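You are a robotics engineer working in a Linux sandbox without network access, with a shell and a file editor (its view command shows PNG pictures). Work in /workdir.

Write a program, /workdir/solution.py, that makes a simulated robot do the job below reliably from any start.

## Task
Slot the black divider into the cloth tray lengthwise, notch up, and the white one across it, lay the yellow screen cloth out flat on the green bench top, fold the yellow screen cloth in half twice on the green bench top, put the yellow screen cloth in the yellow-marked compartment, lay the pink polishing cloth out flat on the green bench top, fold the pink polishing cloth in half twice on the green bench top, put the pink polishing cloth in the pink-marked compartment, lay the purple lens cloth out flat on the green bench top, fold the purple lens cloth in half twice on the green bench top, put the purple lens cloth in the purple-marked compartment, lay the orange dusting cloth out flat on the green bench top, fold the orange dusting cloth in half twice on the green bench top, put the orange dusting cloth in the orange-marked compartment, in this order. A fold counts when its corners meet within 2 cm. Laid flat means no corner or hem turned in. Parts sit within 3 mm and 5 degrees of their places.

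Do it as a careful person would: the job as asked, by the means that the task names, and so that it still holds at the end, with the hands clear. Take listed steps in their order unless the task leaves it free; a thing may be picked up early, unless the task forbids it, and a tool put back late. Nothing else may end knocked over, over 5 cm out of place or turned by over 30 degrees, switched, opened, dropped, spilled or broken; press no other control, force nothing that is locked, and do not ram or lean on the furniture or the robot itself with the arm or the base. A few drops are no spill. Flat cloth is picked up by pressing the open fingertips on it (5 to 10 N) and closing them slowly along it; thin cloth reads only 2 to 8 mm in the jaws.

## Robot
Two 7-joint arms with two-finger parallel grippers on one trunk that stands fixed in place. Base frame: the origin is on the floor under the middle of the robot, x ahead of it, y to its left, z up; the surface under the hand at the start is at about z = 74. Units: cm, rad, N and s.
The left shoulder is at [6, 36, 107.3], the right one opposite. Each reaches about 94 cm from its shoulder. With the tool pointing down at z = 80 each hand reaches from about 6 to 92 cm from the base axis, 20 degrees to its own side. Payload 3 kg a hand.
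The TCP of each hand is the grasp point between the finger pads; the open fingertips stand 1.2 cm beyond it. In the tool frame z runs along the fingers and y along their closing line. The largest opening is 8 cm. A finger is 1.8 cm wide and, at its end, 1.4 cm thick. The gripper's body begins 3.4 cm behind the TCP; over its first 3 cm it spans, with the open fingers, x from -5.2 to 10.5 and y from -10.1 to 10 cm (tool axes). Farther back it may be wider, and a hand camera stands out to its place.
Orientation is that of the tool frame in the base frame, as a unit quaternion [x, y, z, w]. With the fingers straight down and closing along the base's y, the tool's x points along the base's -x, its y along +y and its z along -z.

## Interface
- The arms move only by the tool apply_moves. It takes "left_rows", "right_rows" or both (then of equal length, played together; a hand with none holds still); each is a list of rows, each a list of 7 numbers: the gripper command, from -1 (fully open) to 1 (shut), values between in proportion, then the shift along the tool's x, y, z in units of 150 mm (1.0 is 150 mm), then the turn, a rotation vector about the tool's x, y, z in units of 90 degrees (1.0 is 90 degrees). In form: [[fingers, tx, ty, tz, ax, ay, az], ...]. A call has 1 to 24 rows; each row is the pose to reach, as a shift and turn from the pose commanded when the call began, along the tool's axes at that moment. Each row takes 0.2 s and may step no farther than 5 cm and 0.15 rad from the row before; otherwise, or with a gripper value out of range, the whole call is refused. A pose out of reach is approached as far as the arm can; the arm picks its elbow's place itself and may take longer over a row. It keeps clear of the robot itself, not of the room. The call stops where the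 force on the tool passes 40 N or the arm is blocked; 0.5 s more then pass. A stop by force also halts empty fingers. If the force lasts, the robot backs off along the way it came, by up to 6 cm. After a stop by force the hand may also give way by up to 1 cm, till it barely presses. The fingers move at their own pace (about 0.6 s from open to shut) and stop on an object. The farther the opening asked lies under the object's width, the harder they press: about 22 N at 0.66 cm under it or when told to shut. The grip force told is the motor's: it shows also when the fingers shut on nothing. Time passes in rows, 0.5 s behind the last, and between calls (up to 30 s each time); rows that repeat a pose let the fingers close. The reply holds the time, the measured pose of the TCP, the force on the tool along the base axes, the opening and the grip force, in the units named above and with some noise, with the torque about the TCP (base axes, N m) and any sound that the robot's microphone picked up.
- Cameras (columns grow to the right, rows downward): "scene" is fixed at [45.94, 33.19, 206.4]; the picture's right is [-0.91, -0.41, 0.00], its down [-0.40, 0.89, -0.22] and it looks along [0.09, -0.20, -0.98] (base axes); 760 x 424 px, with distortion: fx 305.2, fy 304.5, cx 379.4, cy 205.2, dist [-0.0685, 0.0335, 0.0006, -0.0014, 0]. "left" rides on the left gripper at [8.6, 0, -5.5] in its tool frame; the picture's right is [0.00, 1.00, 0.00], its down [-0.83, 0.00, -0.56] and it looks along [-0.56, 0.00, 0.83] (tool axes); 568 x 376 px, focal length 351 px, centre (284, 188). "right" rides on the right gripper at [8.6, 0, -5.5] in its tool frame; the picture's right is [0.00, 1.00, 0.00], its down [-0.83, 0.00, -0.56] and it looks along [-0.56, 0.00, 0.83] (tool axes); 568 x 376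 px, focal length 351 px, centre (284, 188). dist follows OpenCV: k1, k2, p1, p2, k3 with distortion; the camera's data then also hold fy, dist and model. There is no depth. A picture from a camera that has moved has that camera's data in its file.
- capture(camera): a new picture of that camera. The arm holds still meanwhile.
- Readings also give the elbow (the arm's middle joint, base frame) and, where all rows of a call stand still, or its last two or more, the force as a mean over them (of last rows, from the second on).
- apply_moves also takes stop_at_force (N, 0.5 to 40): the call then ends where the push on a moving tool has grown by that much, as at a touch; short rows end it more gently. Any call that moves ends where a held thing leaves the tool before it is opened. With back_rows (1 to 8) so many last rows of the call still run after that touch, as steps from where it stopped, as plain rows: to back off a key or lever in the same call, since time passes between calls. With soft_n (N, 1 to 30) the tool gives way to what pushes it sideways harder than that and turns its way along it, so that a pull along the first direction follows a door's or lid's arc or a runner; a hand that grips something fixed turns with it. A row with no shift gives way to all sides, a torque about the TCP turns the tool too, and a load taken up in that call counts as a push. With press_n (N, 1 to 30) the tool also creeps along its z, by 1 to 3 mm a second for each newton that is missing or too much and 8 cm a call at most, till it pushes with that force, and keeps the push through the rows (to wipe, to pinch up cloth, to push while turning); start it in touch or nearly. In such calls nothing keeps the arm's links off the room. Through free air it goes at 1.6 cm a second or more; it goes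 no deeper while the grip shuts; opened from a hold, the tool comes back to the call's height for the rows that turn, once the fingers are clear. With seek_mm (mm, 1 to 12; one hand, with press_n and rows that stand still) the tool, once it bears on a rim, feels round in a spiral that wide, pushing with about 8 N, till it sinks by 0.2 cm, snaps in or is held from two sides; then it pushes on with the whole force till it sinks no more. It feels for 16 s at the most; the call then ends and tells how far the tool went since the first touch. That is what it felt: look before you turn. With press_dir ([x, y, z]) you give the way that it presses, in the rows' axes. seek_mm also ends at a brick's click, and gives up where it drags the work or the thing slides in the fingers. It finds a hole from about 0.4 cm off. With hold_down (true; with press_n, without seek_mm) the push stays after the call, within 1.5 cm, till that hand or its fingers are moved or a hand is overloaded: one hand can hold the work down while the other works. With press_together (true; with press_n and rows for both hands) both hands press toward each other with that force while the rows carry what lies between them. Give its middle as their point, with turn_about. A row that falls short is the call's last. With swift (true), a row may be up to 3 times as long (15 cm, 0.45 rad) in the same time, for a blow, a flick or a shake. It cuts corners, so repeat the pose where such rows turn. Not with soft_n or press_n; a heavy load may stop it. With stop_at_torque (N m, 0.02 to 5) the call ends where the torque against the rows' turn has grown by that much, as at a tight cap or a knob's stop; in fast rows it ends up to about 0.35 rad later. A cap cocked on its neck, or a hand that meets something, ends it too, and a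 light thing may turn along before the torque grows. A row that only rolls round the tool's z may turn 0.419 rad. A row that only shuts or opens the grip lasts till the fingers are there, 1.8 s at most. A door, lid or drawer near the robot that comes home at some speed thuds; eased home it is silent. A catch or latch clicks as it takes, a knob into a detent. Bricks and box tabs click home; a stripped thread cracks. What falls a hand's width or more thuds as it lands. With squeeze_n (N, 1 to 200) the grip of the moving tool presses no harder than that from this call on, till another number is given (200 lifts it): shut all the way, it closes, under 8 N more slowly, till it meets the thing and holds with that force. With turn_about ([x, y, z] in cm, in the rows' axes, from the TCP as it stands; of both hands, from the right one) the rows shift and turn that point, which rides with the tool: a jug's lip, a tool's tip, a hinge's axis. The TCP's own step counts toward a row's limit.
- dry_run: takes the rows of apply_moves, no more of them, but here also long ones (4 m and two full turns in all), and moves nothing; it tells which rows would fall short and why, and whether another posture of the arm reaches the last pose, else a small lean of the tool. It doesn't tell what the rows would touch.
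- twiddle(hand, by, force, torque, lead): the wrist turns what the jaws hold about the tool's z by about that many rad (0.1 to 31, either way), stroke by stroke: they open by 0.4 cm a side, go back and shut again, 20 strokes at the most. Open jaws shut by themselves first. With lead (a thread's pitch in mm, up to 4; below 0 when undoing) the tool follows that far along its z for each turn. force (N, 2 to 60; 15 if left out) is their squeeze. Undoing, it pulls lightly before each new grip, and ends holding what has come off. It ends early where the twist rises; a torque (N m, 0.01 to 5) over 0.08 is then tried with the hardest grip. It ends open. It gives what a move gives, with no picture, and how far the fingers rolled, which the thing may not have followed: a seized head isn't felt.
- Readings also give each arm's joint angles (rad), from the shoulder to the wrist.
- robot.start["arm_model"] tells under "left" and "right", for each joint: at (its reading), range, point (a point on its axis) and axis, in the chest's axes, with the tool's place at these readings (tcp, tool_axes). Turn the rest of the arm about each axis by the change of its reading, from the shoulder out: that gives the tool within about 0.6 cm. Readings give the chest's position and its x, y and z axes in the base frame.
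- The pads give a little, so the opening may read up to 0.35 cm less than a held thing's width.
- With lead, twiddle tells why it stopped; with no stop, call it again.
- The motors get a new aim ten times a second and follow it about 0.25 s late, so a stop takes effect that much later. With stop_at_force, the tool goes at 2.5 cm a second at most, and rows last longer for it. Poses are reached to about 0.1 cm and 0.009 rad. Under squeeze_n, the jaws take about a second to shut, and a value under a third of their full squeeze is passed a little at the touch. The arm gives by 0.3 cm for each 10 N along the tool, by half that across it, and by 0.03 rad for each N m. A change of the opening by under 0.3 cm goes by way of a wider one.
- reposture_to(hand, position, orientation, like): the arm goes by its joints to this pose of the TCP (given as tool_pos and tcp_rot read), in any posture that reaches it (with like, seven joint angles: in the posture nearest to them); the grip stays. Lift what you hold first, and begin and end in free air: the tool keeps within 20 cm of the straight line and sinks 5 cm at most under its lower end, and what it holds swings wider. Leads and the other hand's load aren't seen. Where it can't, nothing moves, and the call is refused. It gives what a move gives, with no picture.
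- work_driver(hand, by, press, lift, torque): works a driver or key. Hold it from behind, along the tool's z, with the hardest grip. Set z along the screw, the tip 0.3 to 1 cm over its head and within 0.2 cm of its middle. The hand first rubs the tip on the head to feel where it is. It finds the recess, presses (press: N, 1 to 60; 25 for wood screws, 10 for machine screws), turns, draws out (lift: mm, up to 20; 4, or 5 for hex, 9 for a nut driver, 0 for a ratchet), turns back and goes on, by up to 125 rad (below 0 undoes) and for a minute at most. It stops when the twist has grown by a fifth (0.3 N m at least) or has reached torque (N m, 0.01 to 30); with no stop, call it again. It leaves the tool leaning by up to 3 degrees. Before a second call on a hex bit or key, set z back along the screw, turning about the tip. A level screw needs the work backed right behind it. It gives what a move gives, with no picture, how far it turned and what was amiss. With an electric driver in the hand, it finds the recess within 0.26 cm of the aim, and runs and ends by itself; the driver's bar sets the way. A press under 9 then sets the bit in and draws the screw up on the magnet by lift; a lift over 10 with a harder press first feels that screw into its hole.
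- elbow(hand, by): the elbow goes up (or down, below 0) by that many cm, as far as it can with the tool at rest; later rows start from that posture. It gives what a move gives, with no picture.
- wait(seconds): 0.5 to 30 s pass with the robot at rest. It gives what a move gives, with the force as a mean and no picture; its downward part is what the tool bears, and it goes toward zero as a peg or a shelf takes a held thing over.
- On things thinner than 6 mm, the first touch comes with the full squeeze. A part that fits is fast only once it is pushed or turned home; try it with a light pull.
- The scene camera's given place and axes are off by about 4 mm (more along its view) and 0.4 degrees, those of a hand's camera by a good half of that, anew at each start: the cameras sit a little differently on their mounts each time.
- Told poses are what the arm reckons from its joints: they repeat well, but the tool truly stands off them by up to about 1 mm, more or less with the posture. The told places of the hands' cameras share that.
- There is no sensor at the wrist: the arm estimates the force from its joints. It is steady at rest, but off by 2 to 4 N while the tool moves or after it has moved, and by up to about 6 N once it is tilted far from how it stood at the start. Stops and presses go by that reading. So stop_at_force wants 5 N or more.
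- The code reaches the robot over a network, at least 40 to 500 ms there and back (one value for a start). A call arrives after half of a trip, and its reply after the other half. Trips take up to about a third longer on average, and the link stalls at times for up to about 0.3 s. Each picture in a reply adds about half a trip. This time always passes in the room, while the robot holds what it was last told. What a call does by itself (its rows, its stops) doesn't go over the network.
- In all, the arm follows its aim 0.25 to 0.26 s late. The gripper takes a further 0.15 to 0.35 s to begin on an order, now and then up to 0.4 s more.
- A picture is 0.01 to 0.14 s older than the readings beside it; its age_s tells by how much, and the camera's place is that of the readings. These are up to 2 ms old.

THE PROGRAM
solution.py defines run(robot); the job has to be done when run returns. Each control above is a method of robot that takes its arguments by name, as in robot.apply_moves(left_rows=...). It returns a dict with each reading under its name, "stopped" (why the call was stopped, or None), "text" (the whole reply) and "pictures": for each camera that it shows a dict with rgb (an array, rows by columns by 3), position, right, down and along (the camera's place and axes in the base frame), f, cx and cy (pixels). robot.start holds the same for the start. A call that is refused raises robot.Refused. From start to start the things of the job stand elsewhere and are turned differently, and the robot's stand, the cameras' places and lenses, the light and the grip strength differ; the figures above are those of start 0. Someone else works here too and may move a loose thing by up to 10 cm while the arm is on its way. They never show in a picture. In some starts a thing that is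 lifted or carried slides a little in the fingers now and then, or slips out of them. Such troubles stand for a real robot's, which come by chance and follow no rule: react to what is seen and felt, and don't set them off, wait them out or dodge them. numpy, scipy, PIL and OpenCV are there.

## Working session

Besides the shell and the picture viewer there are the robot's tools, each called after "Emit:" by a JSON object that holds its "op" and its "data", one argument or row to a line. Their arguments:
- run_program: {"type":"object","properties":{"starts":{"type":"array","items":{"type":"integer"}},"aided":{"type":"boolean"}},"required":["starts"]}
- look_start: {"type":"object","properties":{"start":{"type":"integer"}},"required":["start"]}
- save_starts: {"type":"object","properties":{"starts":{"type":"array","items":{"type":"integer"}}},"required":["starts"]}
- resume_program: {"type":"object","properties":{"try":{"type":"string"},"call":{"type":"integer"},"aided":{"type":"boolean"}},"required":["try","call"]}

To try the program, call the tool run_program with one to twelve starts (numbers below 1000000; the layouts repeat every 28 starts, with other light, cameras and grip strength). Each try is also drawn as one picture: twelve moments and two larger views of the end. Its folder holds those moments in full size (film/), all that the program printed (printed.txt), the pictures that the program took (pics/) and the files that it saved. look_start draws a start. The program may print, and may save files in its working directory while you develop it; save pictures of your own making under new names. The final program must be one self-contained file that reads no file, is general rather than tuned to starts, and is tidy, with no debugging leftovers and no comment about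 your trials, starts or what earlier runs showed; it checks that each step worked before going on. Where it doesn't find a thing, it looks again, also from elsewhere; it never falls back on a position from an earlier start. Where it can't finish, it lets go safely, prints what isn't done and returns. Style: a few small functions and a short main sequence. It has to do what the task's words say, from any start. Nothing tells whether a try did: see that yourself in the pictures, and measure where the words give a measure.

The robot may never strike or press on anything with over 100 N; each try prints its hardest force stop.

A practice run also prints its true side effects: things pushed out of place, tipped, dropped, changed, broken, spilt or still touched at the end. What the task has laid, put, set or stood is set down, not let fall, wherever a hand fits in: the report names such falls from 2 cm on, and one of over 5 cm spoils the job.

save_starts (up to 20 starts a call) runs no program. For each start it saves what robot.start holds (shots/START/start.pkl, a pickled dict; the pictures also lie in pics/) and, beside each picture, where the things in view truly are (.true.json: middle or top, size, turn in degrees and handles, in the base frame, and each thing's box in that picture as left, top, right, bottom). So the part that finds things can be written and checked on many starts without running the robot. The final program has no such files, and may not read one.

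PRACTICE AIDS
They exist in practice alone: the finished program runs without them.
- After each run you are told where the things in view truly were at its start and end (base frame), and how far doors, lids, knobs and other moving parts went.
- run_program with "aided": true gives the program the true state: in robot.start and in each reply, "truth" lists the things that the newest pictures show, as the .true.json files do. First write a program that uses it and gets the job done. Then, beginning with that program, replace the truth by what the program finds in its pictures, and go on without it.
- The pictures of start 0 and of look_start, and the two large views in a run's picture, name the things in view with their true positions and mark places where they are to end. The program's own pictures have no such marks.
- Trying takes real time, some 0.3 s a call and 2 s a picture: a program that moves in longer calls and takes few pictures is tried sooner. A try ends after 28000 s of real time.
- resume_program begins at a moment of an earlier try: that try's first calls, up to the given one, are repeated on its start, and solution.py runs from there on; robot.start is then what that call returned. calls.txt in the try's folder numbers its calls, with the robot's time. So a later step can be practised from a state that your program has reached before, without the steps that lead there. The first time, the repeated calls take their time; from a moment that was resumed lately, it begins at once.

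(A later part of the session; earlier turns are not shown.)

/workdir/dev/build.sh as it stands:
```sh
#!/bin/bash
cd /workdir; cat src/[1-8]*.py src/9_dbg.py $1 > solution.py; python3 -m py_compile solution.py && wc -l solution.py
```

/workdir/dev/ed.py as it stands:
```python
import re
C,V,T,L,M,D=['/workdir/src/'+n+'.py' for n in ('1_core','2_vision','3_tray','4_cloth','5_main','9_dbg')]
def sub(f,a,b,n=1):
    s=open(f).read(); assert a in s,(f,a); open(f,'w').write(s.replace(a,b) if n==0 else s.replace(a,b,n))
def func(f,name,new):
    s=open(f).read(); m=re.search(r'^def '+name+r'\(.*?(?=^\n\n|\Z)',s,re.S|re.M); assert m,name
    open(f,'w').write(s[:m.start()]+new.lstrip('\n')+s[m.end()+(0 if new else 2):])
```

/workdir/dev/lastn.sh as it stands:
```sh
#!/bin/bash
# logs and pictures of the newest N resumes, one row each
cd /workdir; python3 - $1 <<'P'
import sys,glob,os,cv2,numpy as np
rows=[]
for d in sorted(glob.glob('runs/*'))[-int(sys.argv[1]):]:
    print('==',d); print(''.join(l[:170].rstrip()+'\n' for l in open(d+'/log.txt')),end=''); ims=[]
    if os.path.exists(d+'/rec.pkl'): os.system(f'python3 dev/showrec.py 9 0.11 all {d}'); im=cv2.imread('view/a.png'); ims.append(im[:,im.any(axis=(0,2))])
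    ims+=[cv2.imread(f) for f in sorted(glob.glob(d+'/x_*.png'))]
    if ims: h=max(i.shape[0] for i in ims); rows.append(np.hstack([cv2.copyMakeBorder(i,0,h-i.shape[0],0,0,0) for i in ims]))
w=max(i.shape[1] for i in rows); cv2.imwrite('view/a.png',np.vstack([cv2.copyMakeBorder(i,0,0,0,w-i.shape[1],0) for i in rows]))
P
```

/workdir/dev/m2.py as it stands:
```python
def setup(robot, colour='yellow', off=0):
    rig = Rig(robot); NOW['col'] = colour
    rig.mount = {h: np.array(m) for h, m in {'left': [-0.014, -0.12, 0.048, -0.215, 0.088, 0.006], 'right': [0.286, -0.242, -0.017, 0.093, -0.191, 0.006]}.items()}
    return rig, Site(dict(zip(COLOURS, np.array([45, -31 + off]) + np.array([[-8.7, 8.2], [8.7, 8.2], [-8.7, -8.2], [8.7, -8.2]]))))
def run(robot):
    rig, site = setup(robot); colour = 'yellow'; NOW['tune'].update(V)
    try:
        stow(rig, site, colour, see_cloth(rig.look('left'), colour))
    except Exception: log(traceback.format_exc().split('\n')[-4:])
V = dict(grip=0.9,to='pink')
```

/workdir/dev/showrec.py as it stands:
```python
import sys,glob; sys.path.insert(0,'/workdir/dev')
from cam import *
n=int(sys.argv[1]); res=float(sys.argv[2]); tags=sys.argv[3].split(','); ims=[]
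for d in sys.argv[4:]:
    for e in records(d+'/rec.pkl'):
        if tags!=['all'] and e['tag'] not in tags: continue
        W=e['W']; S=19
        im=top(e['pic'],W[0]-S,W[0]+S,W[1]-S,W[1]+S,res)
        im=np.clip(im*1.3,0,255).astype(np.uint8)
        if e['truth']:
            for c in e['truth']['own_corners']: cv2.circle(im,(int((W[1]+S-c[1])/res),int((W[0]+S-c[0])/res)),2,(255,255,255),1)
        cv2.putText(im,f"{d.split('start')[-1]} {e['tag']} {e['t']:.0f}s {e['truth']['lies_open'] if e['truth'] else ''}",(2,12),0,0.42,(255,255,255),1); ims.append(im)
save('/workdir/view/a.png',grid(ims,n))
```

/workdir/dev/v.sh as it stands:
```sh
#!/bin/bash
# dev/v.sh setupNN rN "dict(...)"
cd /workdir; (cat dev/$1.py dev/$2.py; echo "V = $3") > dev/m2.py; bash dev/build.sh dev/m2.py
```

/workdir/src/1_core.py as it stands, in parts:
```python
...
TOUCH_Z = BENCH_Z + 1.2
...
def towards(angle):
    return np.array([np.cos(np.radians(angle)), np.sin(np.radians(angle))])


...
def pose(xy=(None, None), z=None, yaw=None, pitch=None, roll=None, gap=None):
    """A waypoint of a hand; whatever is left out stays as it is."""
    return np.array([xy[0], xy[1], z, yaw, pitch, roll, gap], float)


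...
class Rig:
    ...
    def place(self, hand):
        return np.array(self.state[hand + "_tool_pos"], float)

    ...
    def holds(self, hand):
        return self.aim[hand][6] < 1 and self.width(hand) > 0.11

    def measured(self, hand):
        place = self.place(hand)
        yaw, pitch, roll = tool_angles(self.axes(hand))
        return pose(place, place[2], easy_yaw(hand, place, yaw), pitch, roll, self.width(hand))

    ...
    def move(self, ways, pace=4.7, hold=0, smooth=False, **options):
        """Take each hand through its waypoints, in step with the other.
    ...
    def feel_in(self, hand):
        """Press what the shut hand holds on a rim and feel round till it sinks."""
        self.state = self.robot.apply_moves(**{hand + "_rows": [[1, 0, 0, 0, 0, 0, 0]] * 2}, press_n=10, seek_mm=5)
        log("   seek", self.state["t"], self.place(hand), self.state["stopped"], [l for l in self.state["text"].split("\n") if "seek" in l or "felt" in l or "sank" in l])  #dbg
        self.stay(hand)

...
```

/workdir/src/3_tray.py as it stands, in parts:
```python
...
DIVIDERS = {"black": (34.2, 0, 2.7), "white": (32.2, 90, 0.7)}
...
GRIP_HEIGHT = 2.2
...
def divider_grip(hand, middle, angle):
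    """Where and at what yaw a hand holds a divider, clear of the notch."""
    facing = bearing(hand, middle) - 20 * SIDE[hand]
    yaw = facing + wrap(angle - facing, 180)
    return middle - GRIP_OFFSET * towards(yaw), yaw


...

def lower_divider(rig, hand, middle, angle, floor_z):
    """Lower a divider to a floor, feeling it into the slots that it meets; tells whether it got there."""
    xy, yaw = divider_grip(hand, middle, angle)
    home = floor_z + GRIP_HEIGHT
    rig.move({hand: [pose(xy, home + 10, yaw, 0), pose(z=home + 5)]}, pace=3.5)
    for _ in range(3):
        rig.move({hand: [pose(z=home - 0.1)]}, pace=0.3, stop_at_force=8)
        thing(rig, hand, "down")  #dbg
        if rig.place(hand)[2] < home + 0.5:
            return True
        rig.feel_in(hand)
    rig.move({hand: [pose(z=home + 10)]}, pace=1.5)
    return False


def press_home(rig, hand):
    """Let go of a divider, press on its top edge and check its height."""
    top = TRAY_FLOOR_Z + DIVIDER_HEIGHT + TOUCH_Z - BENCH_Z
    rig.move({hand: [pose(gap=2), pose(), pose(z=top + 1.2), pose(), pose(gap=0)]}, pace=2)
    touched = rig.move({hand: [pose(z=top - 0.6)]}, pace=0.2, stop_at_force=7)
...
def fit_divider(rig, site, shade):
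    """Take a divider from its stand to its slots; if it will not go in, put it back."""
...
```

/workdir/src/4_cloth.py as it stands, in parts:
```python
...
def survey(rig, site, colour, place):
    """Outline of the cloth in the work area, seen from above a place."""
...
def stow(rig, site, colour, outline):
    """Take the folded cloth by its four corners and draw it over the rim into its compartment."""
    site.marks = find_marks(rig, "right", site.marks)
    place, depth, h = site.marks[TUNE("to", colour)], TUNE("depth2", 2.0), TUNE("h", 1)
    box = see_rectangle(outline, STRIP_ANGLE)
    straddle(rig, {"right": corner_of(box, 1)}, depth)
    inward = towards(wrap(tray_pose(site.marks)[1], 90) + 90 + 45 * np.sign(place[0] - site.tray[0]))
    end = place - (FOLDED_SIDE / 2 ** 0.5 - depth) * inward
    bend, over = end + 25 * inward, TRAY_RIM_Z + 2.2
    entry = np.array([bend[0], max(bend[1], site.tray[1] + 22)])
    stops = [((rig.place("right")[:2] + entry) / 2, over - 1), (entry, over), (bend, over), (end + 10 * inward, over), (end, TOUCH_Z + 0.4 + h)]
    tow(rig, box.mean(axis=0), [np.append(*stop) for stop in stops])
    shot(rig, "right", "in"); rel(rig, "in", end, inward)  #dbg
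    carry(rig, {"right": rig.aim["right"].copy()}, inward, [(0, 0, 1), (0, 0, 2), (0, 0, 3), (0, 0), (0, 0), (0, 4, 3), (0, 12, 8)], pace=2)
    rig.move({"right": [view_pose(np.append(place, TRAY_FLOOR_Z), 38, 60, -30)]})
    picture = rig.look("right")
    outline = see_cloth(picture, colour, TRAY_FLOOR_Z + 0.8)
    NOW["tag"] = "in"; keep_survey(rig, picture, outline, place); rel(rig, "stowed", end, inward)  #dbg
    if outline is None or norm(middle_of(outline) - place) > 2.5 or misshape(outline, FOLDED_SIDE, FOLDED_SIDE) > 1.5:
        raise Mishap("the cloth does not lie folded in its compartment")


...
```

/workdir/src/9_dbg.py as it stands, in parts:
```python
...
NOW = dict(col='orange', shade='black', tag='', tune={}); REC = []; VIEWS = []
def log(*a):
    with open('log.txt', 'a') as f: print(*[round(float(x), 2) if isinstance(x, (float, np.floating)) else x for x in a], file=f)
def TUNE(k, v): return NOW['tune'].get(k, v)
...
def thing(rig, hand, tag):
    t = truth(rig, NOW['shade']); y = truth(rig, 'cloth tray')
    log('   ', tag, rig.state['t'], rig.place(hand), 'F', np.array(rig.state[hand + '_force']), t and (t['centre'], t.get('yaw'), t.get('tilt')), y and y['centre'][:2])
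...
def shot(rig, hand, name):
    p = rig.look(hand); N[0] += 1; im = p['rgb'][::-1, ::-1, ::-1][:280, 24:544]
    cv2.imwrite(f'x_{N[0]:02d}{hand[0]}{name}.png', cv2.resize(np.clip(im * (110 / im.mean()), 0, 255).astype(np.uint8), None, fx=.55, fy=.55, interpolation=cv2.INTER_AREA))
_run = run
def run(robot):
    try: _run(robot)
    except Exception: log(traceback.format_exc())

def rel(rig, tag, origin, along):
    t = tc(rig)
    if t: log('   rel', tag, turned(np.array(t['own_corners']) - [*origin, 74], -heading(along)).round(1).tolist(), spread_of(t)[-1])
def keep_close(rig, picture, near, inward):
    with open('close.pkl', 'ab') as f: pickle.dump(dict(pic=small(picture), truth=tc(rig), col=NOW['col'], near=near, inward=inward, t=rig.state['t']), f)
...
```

```bash
cd /workdir; for d in runs/071_*; do echo -n "${d: -3} "; grep "  tray" $d/log.txt | head -1 | tr '\n' ' '; grep "divider black" $d/log.txt | head -1 | sed 's/.*\] [0-9.-]* \[/[/' | tr '\n' ' '; grep "'stop_at_force': 8" $d/trace.txt | sed -n 2p | cut -c1-75; done; grep -n "'stop_at_force': 8" runs/071_start101/trace.txt | sed -n 3,5p | cut -c1-80;  grep " down" runs/071_start101/log.txt | head -4 | cut -c1-130; sed -n 5,8p runs/071_start100/trace.txt | cut -c1-250
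```

```text
100   tray [ 44.98 -40.84] 0.02 [-0.3  -0.07] 81.9 r [ 43.04 -40.84  78.48  -0.    -0.11   0.     0.36] F[ 5.  -0.7 -0.8]
101   tray [ 45.13 -31.13] 0.08 [ 0.15 -0.01] 82.2 r [ 43.03 -31.11  79.95   0.23   1.03   0.11   0.34] F[-0.1 -0.5  1.5]
102   tray [ 45.1  -31.07] 0.1 [ 0.04 -0.04] 83.3 r [ 42.92 -31.05  79.85   0.11   0.34  -0.     0.36] F[-2.2 -0.8  2.3]
103   tray [ 44.98 -31.09] 0.03 [ 0.02 -0.03] 79.3 r [ 42.61 -31.07  77.98  -0.     0.34   0.34   0.35] F[-2.5  1.   1.2]
104   tray [ 45.03 -31.1 ] -0.06 [ 0.12 -0.01] 86.8 r [ 42.8  -31.06  79.93  -0.23   0.57   0.12   0.36] F[-1.8 -0.4 -0.3]
105   tray [ 45.06 -40.99] -0.15 [ 0.04 -0.06] 75.9 r [ 42.83 -40.89  79.95  -0.46   0.23   0.34   0.36] F[ 1.1 -0.6 -1.7]
106   tray [ 45.15 -30.95] -0.24 [-0.12 -0.07] 87.8 r [ 42.98 -30.96  76.59  -0.23   0.23  -0.11   0.34] F[-3.   0.4  1.7]
107   tray [ 45.09 -21.07] 0.31 [0.15 0.09] 90.6 l [ 42.95 -21.06  79.72  -0.11   0.34   0.11   0.36] F[ 0.4  0.7 -0.3]
108   tray [ 44.97 -31.02] 0.12 [-0.11 -0.03] 93.7 r [ 42.76 -30.99  76.6    0.11   0.11   0.23   0.35] F[-1.9  4.6  1.9]
109   tray [ 44.99 -30.93] 0.43 [-0.09  0.02] 91.5 r [ 42.86 -30.96  76.6    0.11  -0.     0.     0.36] F[ 1.7 -1.6  3.1]
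110   tray [ 45.03 -30.94] -0.1 [-0.09 -0.08] 76.6 r [ 42.85 -30.99  76.55  -0.34   0.23   0.12   0.35] F[-0.2  1.5  0.8]
111   tray [ 45.05 -20.95] -0.03 [ 0.06 -0.07] 91.2 l [ 42.77 -20.96  76.59  -0.12   0.34   0.23   0.36] F[ 0.3 -1.9  1.7]
28:89.2 r [ 43.3  -31.07  78.17  -0.02   5.39   0.34   0.34] F[-1.1  0.6  1.4] q
29:107.4 r [ 43.25 -30.89  78.16   0.67   5.73   0.43   0.34] F[ 4.2 -0.9 -0.1] 
33:135.7 r [ 42.85 -31.09  78.17  -0.35   0.8    0.35   0.34] F[-0.2 -0.4  1.1] 
    down 82.2 [ 43.03 -31.11  79.95] F [-0.1 -0.5  1.5] ([45.5, -31.1, 79.5], -180.0, 1) [45.0, -31.0]
    down 89.2 [ 43.3  -31.07  78.17] F [-1.1  0.6  1.4] ([45.8, -31.1, 77.9], 180.0, 6) [45.0, -31.0]
    down 107.4 [ 43.25 -30.89  78.16] F [ 4.2 -0.9 -0.1] ([45.7, -30.9, 77.9], -179.0, 6) [45.0, -31.0]
    down 135.7 [ 42.85 -31.09  78.17] F [-0.2 -0.4  1.1] ([45.3, -31.1, 77.9], 180.0, 6) [44.8, -31.0]
14.5 l [ 22.57 -27.1  108.28 -18.45   7.2    0.01   7.99] F[ 1.3 -0.6  1.3] q[ 0.62  0.39  0.84  1.68 -0.43  1.17  1.26] r [ 43.94 -58.75 106.58  53.13  -1.23   0.1    7.99] F[ 0.3 -0.3 -1.1] q[-0.07 -0.34 -0.43  2.41 -0.18  1.05 -1.32] {} 
18.7 l [ 36.57 -24.25 101.01 -63.37   8.08   0.     7.99] F[1.6 0.7 1.4] q[ 1.04  0.37  0.07  1.77 -0.04  0.87  0.02] r [ 44.05 -59.94 106.01  60.    -0.31  -0.08   7.99] F[ 0.8  0.1 -0.9] q[-0.06 -0.32 -0.47  2.4  -0.17  1.02 -1.47] {} 
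20.9 l [  55.17  -17.45  108.34 -113.21    8.08   -0.25    7.99] F[1.9 0.8 0.9] q[ 0.7   0.55  0.13  1.27  0.07  1.27 -1.18] r [ 43.97 -60.07 105.98  60.     0.2   -0.11   7.99] F[ 0.   0.4 -1.1] q[-0.06 -0.32 -0.48  2.4  -0.17  1.02 -1.48] {} 
25.1 r [ 54.72 -18.23 112.28   8.85  -7.47   0.     7.99] F[-0.8  1.  -0.4] q[ 0.17 -0.04  0.16  1.96  0.03  1.35  0.17] l [ 43.74  37.92 105.81 -59.59   0.3    0.17   7.99] F[-0.3 -0.1  0.9] q[ 0.21 -0.53 -0.25  2.62 -0.14  1.04 -0.98] {} 
```

```bash
cd /workdir && python3 - <<'P'
exec(open('dev/ed.py').read())
func(T,'lower_divider','''def lower_divider(rig, hand, middle, angle, floor_z):
    """Lower a divider to a floor, feeling it into the slots that it meets; tells whether it got there.

    If only one end sinks, the hand tilts, and the next attempt is made a little toward that end.
    """
    xy, yaw = divider_grip(hand, middle, angle)
    home = floor_z + GRIP_HEIGHT
    for _ in range(3):
        rig.move({hand: [pose(xy, home + 9, yaw, 0, 0), pose(z=home + 5)]}, pace=3.5)
        rig.move({hand: [pose(z=home - 0.1)]}, pace=0.3, stop_at_force=8)
        thing(rig, hand, "down")  #dbg
        if rig.place(hand)[2] > home + 0.5:
            rig.feel_in(hand)
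        if rig.place(hand)[2] < home + 0.5 and abs((rig.place(hand)[:2] - xy) @ towards(yaw + 90)) < 0.3:
            return True
        xy = xy - 0.3 * np.sign(rig.measured(hand)[4]) * towards(yaw)
        rig.move({hand: [pose(z=home + 9)]}, pace=1)
    return False
''')
sub(L,'''(0, 4, 3), (0, 12, 8)], pace=2)
''','''(0, 4, 3), (0, 5)], pace=2)
    shot(rig, "right", "in"); rel(rig, "free", end, inward)  #dbg
    for run in TUNE("pats", (2.5, 0.5)):
        rig.move({"right": [pose(end + run * inward, gap=0.2), pose(), pose(z=TOUCH_Z + 2.2)]}, pace=1)
        rig.move({"right": [pose(z=TOUCH_Z + 0.6)]}, pace=0.15, stop_at_force=5)
        shot(rig, "right", "in")  #dbg
        rig.move({"right": [pose(z=TOUCH_Z + 6)]}, pace=2)
        rel(rig, "pat", end, inward)  #dbg
''')
sub(L,'''38, 60, -30)]})''','''38, 60, -30), pose(gap=8)]})''')
sub(C,'''return self.aim[hand][6] < 1 and''','''return self.aim[hand][6] < 0.1 and''')
open('dev/r12.py','w').write('''def run(robot):
    rig, site = setup(robot); colour = 'yellow'; NOW['tune'].update(V)
    try:
        for shade in DIVIDERS: fit_divider(rig, site, shade)
        stow(rig, site, colour, survey(rig, site, colour, site.work - [5, 0]))
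    except Exception: log(traceback.format_exc().split('\\n')[-4:])
''')
P
bash dev/v.sh setup32 r12 "dict()"
```

```text
1217 solution.py
```

Emit:
{"op": "resume_program", "data": {
  "try": "066_start32",
  "call": 155,
  "aided": true
}}

```text
start 32: the program ran to its end; ended at 509 s after 59 calls; force stops 0; side effects: none; picture: runs/072_start32/film.png
truly, at the start (base frame, cm): black divider middle [68.6, 5.7, 76.5], turned -80.0 degrees; white divider middle [73.8, 6.6, 76.5], turned -80.0 degrees; yellow screen cloth middle [35.2, 27.4, 75.7], its own corners [[38.9, 26.5, 74.1], [34.3, 35.1, 74.1], [31.3, 21.8, 74.6], [36.6, 16.1, 74.2]], 22% lying open; green bench top top [63.0, 2.5, 74.0], turned 90.0 degrees; yellow-marked compartment top [36.3, -22.8, 74.4], turned -90.0 degrees; pink polishing cloth middle [37.8, 51.6, 75.8], its own corners [[39.9, 44.9, 74.1], [32.3, 53.0, 74.1], [33.4, 63.5, 74.1], [42.4, 48.2, 74.2]], 38% lying open; pink-marked compartment top [53.7, -22.8, 74.4], turned -90.0 degrees; purple lens cloth middle [59.2, 52.7, 75.5], its own corners [[61.9, 57.5, 74.1], [56.0, 63.1, 74.1], [49.4, 58.6, 75.8], [58.7, 49.1, 74.1]], 38% lying open; purple-marked compartment top [36.3, -39.2, 74.4], turned -90.0 degrees; orange dusting cloth middle [64.5, 19.1, 77.4], its own corners [[62.5, 12.9, 74.9], [57.1, 19.4, 74.1], [61.9, 18.4, 78.7], [74.6, 16.9, 77.0]], 23% lying open; orange-marked compartment top [53.7, -39.2, 74.4], turned -90.0 degrees; divider stand middle [71.2, 6.1, 75.0], turned -80.0 degrees; cloth tray middle [45.0, -31.0, 76.0], turned -90.0 degrees
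truly, at the end (base frame, cm): black divider middle [45.0, -31.0, 76.1], turned -180.0 degrees; white divider middle [45.0, -30.9, 76.1], turned -90.0 degrees; yellow screen cloth middle [35.2, -23.0, 75.1], its own corners [[29.8, -29.3, 75.6], [30.1, -29.1, 76.0], [31.0, -29.4, 74.5], [30.8, -29.4, 74.8]], 25% lying open; green bench top top [63.0, 2.5, 74.0], turned 90.0 degrees; yellow-marked compartment top [36.3, -22.8, 74.4], turned -90.0 degrees; pink polishing cloth middle [37.8, 51.6, 75.8], its own corners [[39.9, 44.9, 74.1], [32.3, 53.0, 74.1], [33.4, 63.5, 74.1], [42.4, 48.2, 74.2]], 38% lying open; pink-marked compartment top [53.7, -22.8, 74.4], turned -90.0 degrees; purple lens cloth middle [59.2, 52.7, 75.5], its own corners [[61.9, 57.5, 74.1], [56.0, 63.1, 74.1], [49.4, 58.6, 75.8], [58.7, 49.1, 74.1]], 38% lying open; purple-marked compartment top [36.3, -39.2, 74.4], turned -90.0 degrees; orange dusting cloth middle [84.3, 33.4, 76.1], its own corners [[79.6, 31.6, 74.1], [77.7, 32.6, 74.1], [78.4, 37.2, 74.2], [85.6, 31.7, 74.1]], 25% lying open; orange-marked compartment top [53.7, -39.2, 74.4], turned -90.0 degrees; cloth tray middle [45.0, -31.0, 76.0], turned -90.0 degrees
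```

```bash
cd /workdir && bash dev/lastn.sh 1 | grep -v "marks\|bars\|notch\|elbow"; grep -B1 capture runs/072_start32/calls.txt | tail -24 | tr '\n' ' '
```

```text
== runs/072_start32
divider black right [68.71  5.83] 99.01 [-0.01  0.11]
  took 0.36
  tray [ 44.99 -30.9 ] 0.05
    down 404.8 [ 42.79 -30.97  76.61] F [-0.6  0.2  0.1] ([45.0, -31.0, 76.1], 180.0, 0) [45.0, -31.0]
    pressed True -0.03 409.7 [ 42.82 -30.96  78.97] F [0.3 0.3 0.7] ([45.0, -30.9, 76.1], -180.0, 0) [45.0, -31.0]
divider white left [74.03  6.84] 98.97 [-0.22  0.17]
  took 0.36
  tray [ 45.07 -30.84] 0.0
    down 442.7 [ 45.07 -28.7   79.76] F [-0.5  2.2  0.9] ([45.1, -31.2, 79.4], -90.0, 1) [45.0, -31.0]
   seek 451.6 [ 44.97 -28.47  76.44] stopped in row 2 (left hand): it sank and bears again, or is held from two sides; the commanded pose is now the measured one ['stoppe
    pressed True 0.12 456.6 [ 45.04 -28.51  79.12] F [-2.4  0.1 -1.3] ([45.0, -30.9, 76.1], -90.0, 0) [45.0, -31.0]
 survey yellow  t 461.8 area 160 (0.27, 75.7) [0.4 0.5 0.9 0.9 1.1 1.2]
   pinch 480.1 0 [75.19] [(0.5, 0.57)]
   grips 0.57 18.8 [ 1.2 -0.  -0.1]
   grips 0.47 28.4 [ 1.  -0.1 -0.4]
   rel in [[-1.6, 0.1, 3.0], [-0.8, 0.8, 3.8], [-1.6, -0.1, 2.2], [-0.9, -0.1, 3.3]] 2.0
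   rel free [[-1.7, -0.4, 3.1], [-1.3, -0.4, 3.6], [-1.3, -0.7, 2.2], [-1.1, -0.8, 2.7]] 1.4
   rel pat [[-2.0, -0.2, 2.2], [-1.7, -0.1, 2.6], [-1.4, -1.0, 0.5], [-1.6, -0.9, 1.1]] 2.3
   rel pat [[-2.2, -0.1, 1.6], [-1.8, -0.1, 2.0], [-1.4, -1.0, 0.5], [-1.6, -0.9, 0.8]] 1.8
 survey yellow in t 508.6 area 159 (0.25, 76.5) [0.4 0.5 1.3 1.4 1.6 1.8]
   rel stowed [[-2.2, -0.1, 1.6], [-1.8, -0.1, 2.0], [-1.4, -1.0, 0.5], [-1.6, -0.9, 0.8]] 1.8
  shape [11.82 12.2  12.15 14.2 ] blunt 1.39 ragged 1.16
179 426.4 s apply_moves 180 426.4 s capture -- 185 437.4 s apply_moves 186 437.5 s capture -- 193 461.8 s apply_moves 194 461.8 s capture 195 464.6 s apply_moves 196 464.7 s capture -- 201 490.7 s apply_moves 202 490.7 s capture 203 493.5 s apply_moves 204 493.6 s capture -- 206 498.5 s apply_moves 207 498.6 s capture -- 210 504.4 s apply_moves 211 504.5 s capture -- 213 508.6 s apply_moves 214 508.7 s capture 
```

View /workdir/view/a.png

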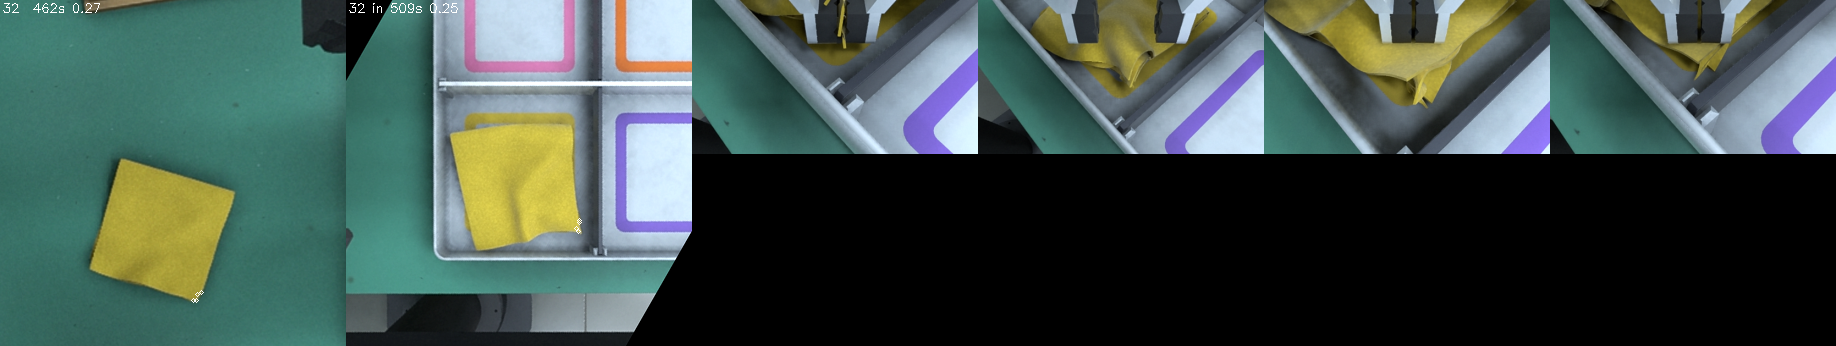

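```bash
cd /workdir; sed -i 's/return self.aim\[hand\]\[6\] < 0.1 and/return self.aim[hand][6] < 0.7 and/' src/1_core.py; bash dev/v.sh setup32 r11 "dict(grip=0.55,h=0.5,pats=(-0.8,))"
```

```text
1216 solution.py
```

Emit:
{"op": "resume_program", "data": {
  "try": "072_start32",
  "call": 194,
  "aided": true
}}

```text
start 32: the program ran to its end; ended at 504 s after 17 calls; force stops 0; side effects: none; picture: runs/073_start32/film.png
truly, at the start (base frame, cm): black divider middle [68.6, 5.7, 76.5], turned -80.0 degrees; white divider middle [73.8, 6.6, 76.5], turned -80.0 degrees; yellow screen cloth middle [35.2, 27.4, 75.7], its own corners [[38.9, 26.5, 74.1], [34.3, 35.1, 74.1], [31.3, 21.8, 74.6], [36.6, 16.1, 74.2]], 22% lying open; green bench top top [63.0, 2.5, 74.0], turned 90.0 degrees; yellow-marked compartment top [36.3, -22.8, 74.4], turned -90.0 degrees; pink polishing cloth middle [37.8, 51.6, 75.8], its own corners [[39.9, 44.9, 74.1], [32.3, 53.0, 74.1], [33.4, 63.5, 74.1], [42.4, 48.2, 74.2]], 38% lying open; pink-marked compartment top [53.7, -22.8, 74.4], turned -90.0 degrees; purple lens cloth middle [59.2, 52.7, 75.5], its own corners [[61.9, 57.5, 74.1], [56.0, 63.1, 74.1], [49.4, 58.6, 75.8], [58.7, 49.1, 74.1]], 38% lying open; purple-marked compartment top [36.3, -39.2, 74.4], turned -90.0 degrees; orange dusting cloth middle [64.5, 19.1, 77.4], its own corners [[62.5, 12.9, 74.9], [57.1, 19.4, 74.1], [61.9, 18.4, 78.7], [74.6, 16.9, 77.0]], 23% lying open; orange-marked compartment top [53.7, -39.2, 74.4], turned -90.0 degrees; divider stand middle [71.2, 6.1, 75.0], turned -80.0 degrees; cloth tray middle [45.0, -31.0, 76.0], turned -90.0 degrees
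truly, at the end (base frame, cm): black divider middle [45.0, -31.0, 76.1], turned -180.0 degrees; white divider middle [45.0, -30.9, 76.1], turned -90.0 degrees; yellow screen cloth middle [35.5, -22.9, 76.3], its own corners [[29.8, -29.2, 74.5], [30.0, -29.7, 74.8], [31.8, -28.9, 74.5], [31.4, -29.0, 74.6]], 18% lying open; green bench top top [63.0, 2.5, 74.0], turned 90.0 degrees; yellow-marked compartment top [36.3, -22.8, 74.4], turned -90.0 degrees; pink polishing cloth middle [37.8, 51.6, 75.8], its own corners [[39.9, 44.9, 74.1], [32.3, 53.0, 74.1], [33.4, 63.5, 74.1], [42.4, 48.2, 74.2]], 38% lying open; pink-marked compartment top [53.7, -22.8, 74.4], turned -90.0 degrees; purple lens cloth middle [59.2, 52.7, 75.5], its own corners [[61.9, 57.5, 74.1], [56.0, 63.1, 74.1], [49.4, 58.6, 75.8], [58.7, 49.1, 74.1]], 38% lying open; purple-marked compartment top [36.3, -39.2, 74.4], turned -90.0 degrees; orange dusting cloth middle [84.3, 33.4, 76.1], its own corners [[79.6, 31.6, 74.1], [77.7, 32.6, 74.1], [78.4, 37.2, 74.2], [85.6, 31.7, 74.1]], 25% lying open; orange-marked compartment top [53.7, -39.2, 74.4], turned -90.0 degrees; cloth tray middle [45.0, -31.0, 76.0], turned -90.0 degrees
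```

```bash
cd /workdir && bash dev/lastn.sh 1 | grep -v "marks\|bars\|notch\|elbow"
```

```text
== runs/073_start32
   pinch 481.7 0 [75.18] [(0.3, 0.57)]
   grips 0.57 17.2 [1.1 0.1 0.4]
   grips 0.49 15.5 [ 1.1 -0.   0.7]
   rel in [[-1.7, 0.0, 2.6], [-0.7, 0.6, 3.4], [-1.2, -0.2, 1.8], [-1.2, -0.1, 1.8]] 1.8
   rel free [[-2.1, 0.3, 1.5], [-2.0, -0.3, 2.2], [-0.7, -1.1, 0.8], [-1.0, -0.4, 0.8]] 2.1
   rel pat [[-2.1, 0.0, 0.5], [-2.3, -0.5, 0.8], [-0.5, -1.2, 0.5], [-0.8, -1.0, 0.6]] 2.0
 survey yellow in t 503.6 area 115 (0.18, 81.4) [0.4 0.6 1.6 1.6 2.  2. ]
   rel stowed [[-2.1, 0.0, 0.5], [-2.3, -0.5, 0.8], [-0.5, -1.2, 0.5], [-0.8, -1.0, 0.6]] 2.0
  shape [13.8  12.83  7.5  13.2 ] blunt 1.47 ragged 0.69
['  File "solution.py", line 1078, in stow', '    raise Mishap("the cloth does not lie folded in its compartment")', '<run_path>.Mishap: the cloth does not lie folded in
```

View /workdir/view/a.png

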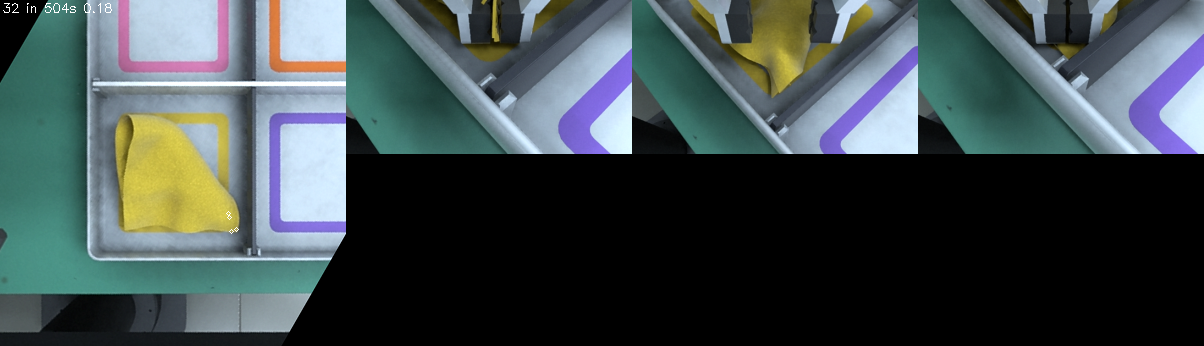

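```bash
cd /workdir && wc -l src/*.py && cat src/1_core.py
```

```text
  204 src/1_core.py
  158 src/2_vision.py
  194 src/3_tray.py
  537 src/4_cloth.py
   47 src/5_main.py
   66 src/9_dbg.py
 1206 total
"""Slot two dividers into a tray, then lay out, fold and stow four cloths.

Lengths are in cm and angles in degrees, in the robot's base frame.
"""
import re
from contextlib import suppress

import cv2
import numpy as np
from scipy.ndimage import distance_transform_edt, map_coordinates
from scipy.optimize import least_squares
from scipy.spatial.transform import Rotation

SIDE = {"left": 1, "right": -1}
OTHER = {"left": "right", "right": "left"}
SHOULDER = {"left": np.array([6.0, 36.0]), "right": np.array([6.0, -36.0])}
CAMERA_PLACE = np.array([8.6, 0.0, -5.5])
CAMERA_AXIS = np.array([-0.56, 0.0, 0.83])
BENCH_Z = 74.0
TOUCH_Z = BENCH_Z + 1.2
TRAY_FLOOR_Z = BENCH_Z + 0.4
TRAY_RIM_Z = BENCH_Z + 4.0
COLOURS = ("yellow", "pink", "purple", "orange")


class Mishap(Exception):
    """A step did not go as planned."""


# ---------------------------------------------------------------- geometry

def norm(v):
    return np.linalg.norm(v, axis=-1)


def unit(v):
    return v / np.maximum(norm(v), 1e-9)[..., None]


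def heading(v):
    return np.degrees(np.arctan2(v[1], v[0]))


def towards(angle):
    return np.array([np.cos(np.radians(angle)), np.sin(np.radians(angle))])


def wrap(angle, span=360):
    return (angle + span / 2) % span - span / 2


def turned(points, angle):
    """Points (2D or 3D) turned about the vertical."""
    size = np.shape(points)[-1]
    return points @ Rotation.from_euler("z", -angle, degrees=True).as_matrix()[:size, :size]


# ------------------------------------------------------------------ motion

def tool_axes(yaw, pitch=0.0, roll=0.0):
    """Fingers down, camera facing along yaw; pitch swings the fingers forward."""
    return Rotation.from_euler("ZYX", [yaw, -pitch, roll], degrees=True).as_matrix() * [-1, 1, -1]


def tool_angles(axes):
    return Rotation.from_matrix(axes * [-1, 1, -1]).as_euler("ZYX", degrees=True) * [1, -1, 1]


def pose(xy=(None, None), z=None, yaw=None, pitch=None, roll=None, gap=None):
    """A waypoint of a hand; whatever is left out stays as it is."""
    return np.array([xy[0], xy[1], z, yaw, pitch, roll, gap], float)


def view_pose(target, distance, yaw, pitch):
    """The waypoint at which a hand's camera looks at a 3D point."""
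    place = target - tool_axes(yaw, pitch) @ (CAMERA_PLACE + distance * CAMERA_AXIS)
    return pose(place, place[2], yaw, pitch, 0)


def bearing(hand, xy):
    return heading(xy - SHOULDER[hand])


def reach(hand, xy):
    return norm(xy - SHOULDER[hand])


def easy_yaw(hand, xy, yaw, span=360):
    """The yaw, give or take whole spans, nearest the middle of the wrist's range."""
    middle = bearing(hand, xy[:2]) - 45 * SIDE[hand]
    return middle + wrap(yaw - middle, span)


class Rig:
    """The robot, moved by waypoints in the base frame."""

    def __init__(self, robot):
        self.robot = robot
        self.state = robot.start
        self.aim = {hand: self.measured(hand) for hand in SIDE}
        self.mount = {hand: np.zeros(6) for hand in SIDE}

    def place(self, hand):
        return np.array(self.state[hand + "_tool_pos"], float)

    def axes(self, hand):
        return Rotation.from_quat(self.state[hand + "_tcp_rot"]).as_matrix()

    def width(self, hand):
        return self.state[hand + "_width"]

    def holds(self, hand):
        return self.aim[hand][6] < 0.7 and self.width(hand) > 0.11

    def measured(self, hand):
        place = self.place(hand)
        yaw, pitch, roll = tool_angles(self.axes(hand))
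        return pose(place, place[2], easy_yaw(hand, place, yaw), pitch, roll, self.width(hand))

    def look(self, hand):
        return remounted(self.robot.capture(camera=hand)["pictures"][hand], self.mount[hand])

    def raise_elbows(self):
        """Bring back an elbow that has drifted to the side; the hands must be in free air."""
        for hand in SIDE:
            joints, place = self.state[hand + "_joint angles"], self.measured(hand)
            if abs(joints[2]) > 0.6 and not self.holds(hand):
                swing, twist = SIDE[hand] * np.radians([-bearing(hand, place[:2]), place[3] - bearing(hand, place[:2])])
                upright = [swing, joints[1], 0, joints[3], 0, joints[5], twist]
                before = self.state["t"]  #dbg
                with suppress(self.robot.Refused):
                    self.state = self.robot.reposture_to(hand=hand, position=place[:3].tolist(), like=[*map(float, upright)],
                                                         orientation=list(self.state[hand + "_tcp_rot"]))
                log("   elbow", before, self.state["t"] - before, hand, joints[:3], self.state[hand + "_joint angles"][:3], norm(self.place(hand) - place[:3]), self.state["stopped"])  #dbg

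    def move(self, ways, pace=4.7, hold=0, smooth=False, **options):
        """Take each hand through its waypoints, in step with the other.

        Returns whether a touch that was asked for ended the move. A knock is a Mishap;
        after a stop without force, the move goes on.
        """
        legs = max(len(way) for way in ways.values())
        paths = np.array([[self.aim[hand]] + way + [pose()] * (legs - len(way)) for hand, way in ways.items()])
        for leg in range(legs):
            paths[:, leg + 1] = np.where(np.isnan(paths[:, leg + 1]), paths[:, leg], paths[:, leg + 1])
        for _ in range(5):
            paths[:, 0, :6] = [self.measured(hand)[:6] for hand in ways]
            stopped, leg = self.follow(dict(zip(ways, paths)), row_moments(paths, pace, hold, smooth), options)
            if not stopped:
                return False
            if "force" in stopped:
                break
            paths = paths[:, leg:]
        if "force" in stopped and "stop_at_force" in options:
            return True
        raise Mishap(stopped)

    def follow(self, paths, moments, options):
        """Play the rows of some paths; returns why and on which leg they were stopped, if so."""
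        for first in range(0, len(moments), 24):
            part = moments[first:first + 24]
            tracks = {hand: np.array([np.interp(part, range(len(path)), column) for column in path.T]).T
                      for hand, path in paths.items()}
            rows = {hand + "_rows": [self.row(hand, point) for point in track] for hand, track in tracks.items()}
            self.state = self.robot.apply_moves(**rows, **options)
            trace(self, tracks, options)  #dbg
            stopped = self.state["stopped"]
            found = re.search(r"row (\d+)", stopped or "")
            last = min(int(found[1]), len(part)) - 1 if found else -1
            self.aim.update({hand: track[last] for hand, track in tracks.items()})
            if stopped:
                self.stay(*paths)
                return stopped, int(np.ceil(part[last])) - 1
        return None, None

    def feel_in(self, hand):
        """Press what the shut hand holds on a rim and feel round till it sinks."""
        self.state = self.robot.apply_moves(**{hand + "_rows": [[1, 0, 0, 0, 0, 0, 0]] * 2}, press_n=10, seek_mm=5)
        log("   seek", self.state["t"], self.place(hand), self.state["stopped"], [l for l in self.state["text"].split("\n") if "seek" in l or "felt" in l or "sank" in l])  #dbg
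        self.stay(hand)

    def stay(self, *hands):
        for hand in hands:
            self.aim[hand][:6] = self.measured(hand)[:6]

    def row(self, hand, point):
        axes = self.axes(hand)
        shift = (point[:3] - self.place(hand)) @ axes / 15
        turn = Rotation.from_matrix(axes.T @ tool_axes(*point[3:6])).as_rotvec(degrees=True) / 90
        return [float(value) for value in (np.clip(1 - point[6] / 4, -1, 1), *shift, *turn)]


def row_moments(paths, pace, hold, smooth):
    """Where along the paths' legs the rows fall, so that no row steps too far."""
    step = np.abs(np.diff(paths, axis=1))
    turn = np.hypot(step[..., 3] + step[..., 5], step[..., 4])
    rows = np.maximum(np.maximum(norm(step[..., :3]) / pace, turn / 8).max(axis=0), 1)
    marks = np.append(0, np.cumsum(rows if smooth else np.ceil(rows)))
    share = np.linspace(0, 1, int(np.ceil(marks[-1] * (1.5 if smooth else 1))) + 1)[1:]
    if smooth:
        share = share ** 2 * (3 - 2 * share)
    return np.interp(np.append(share, [1] * hold) * marks[-1], marks, range(len(marks)))
```

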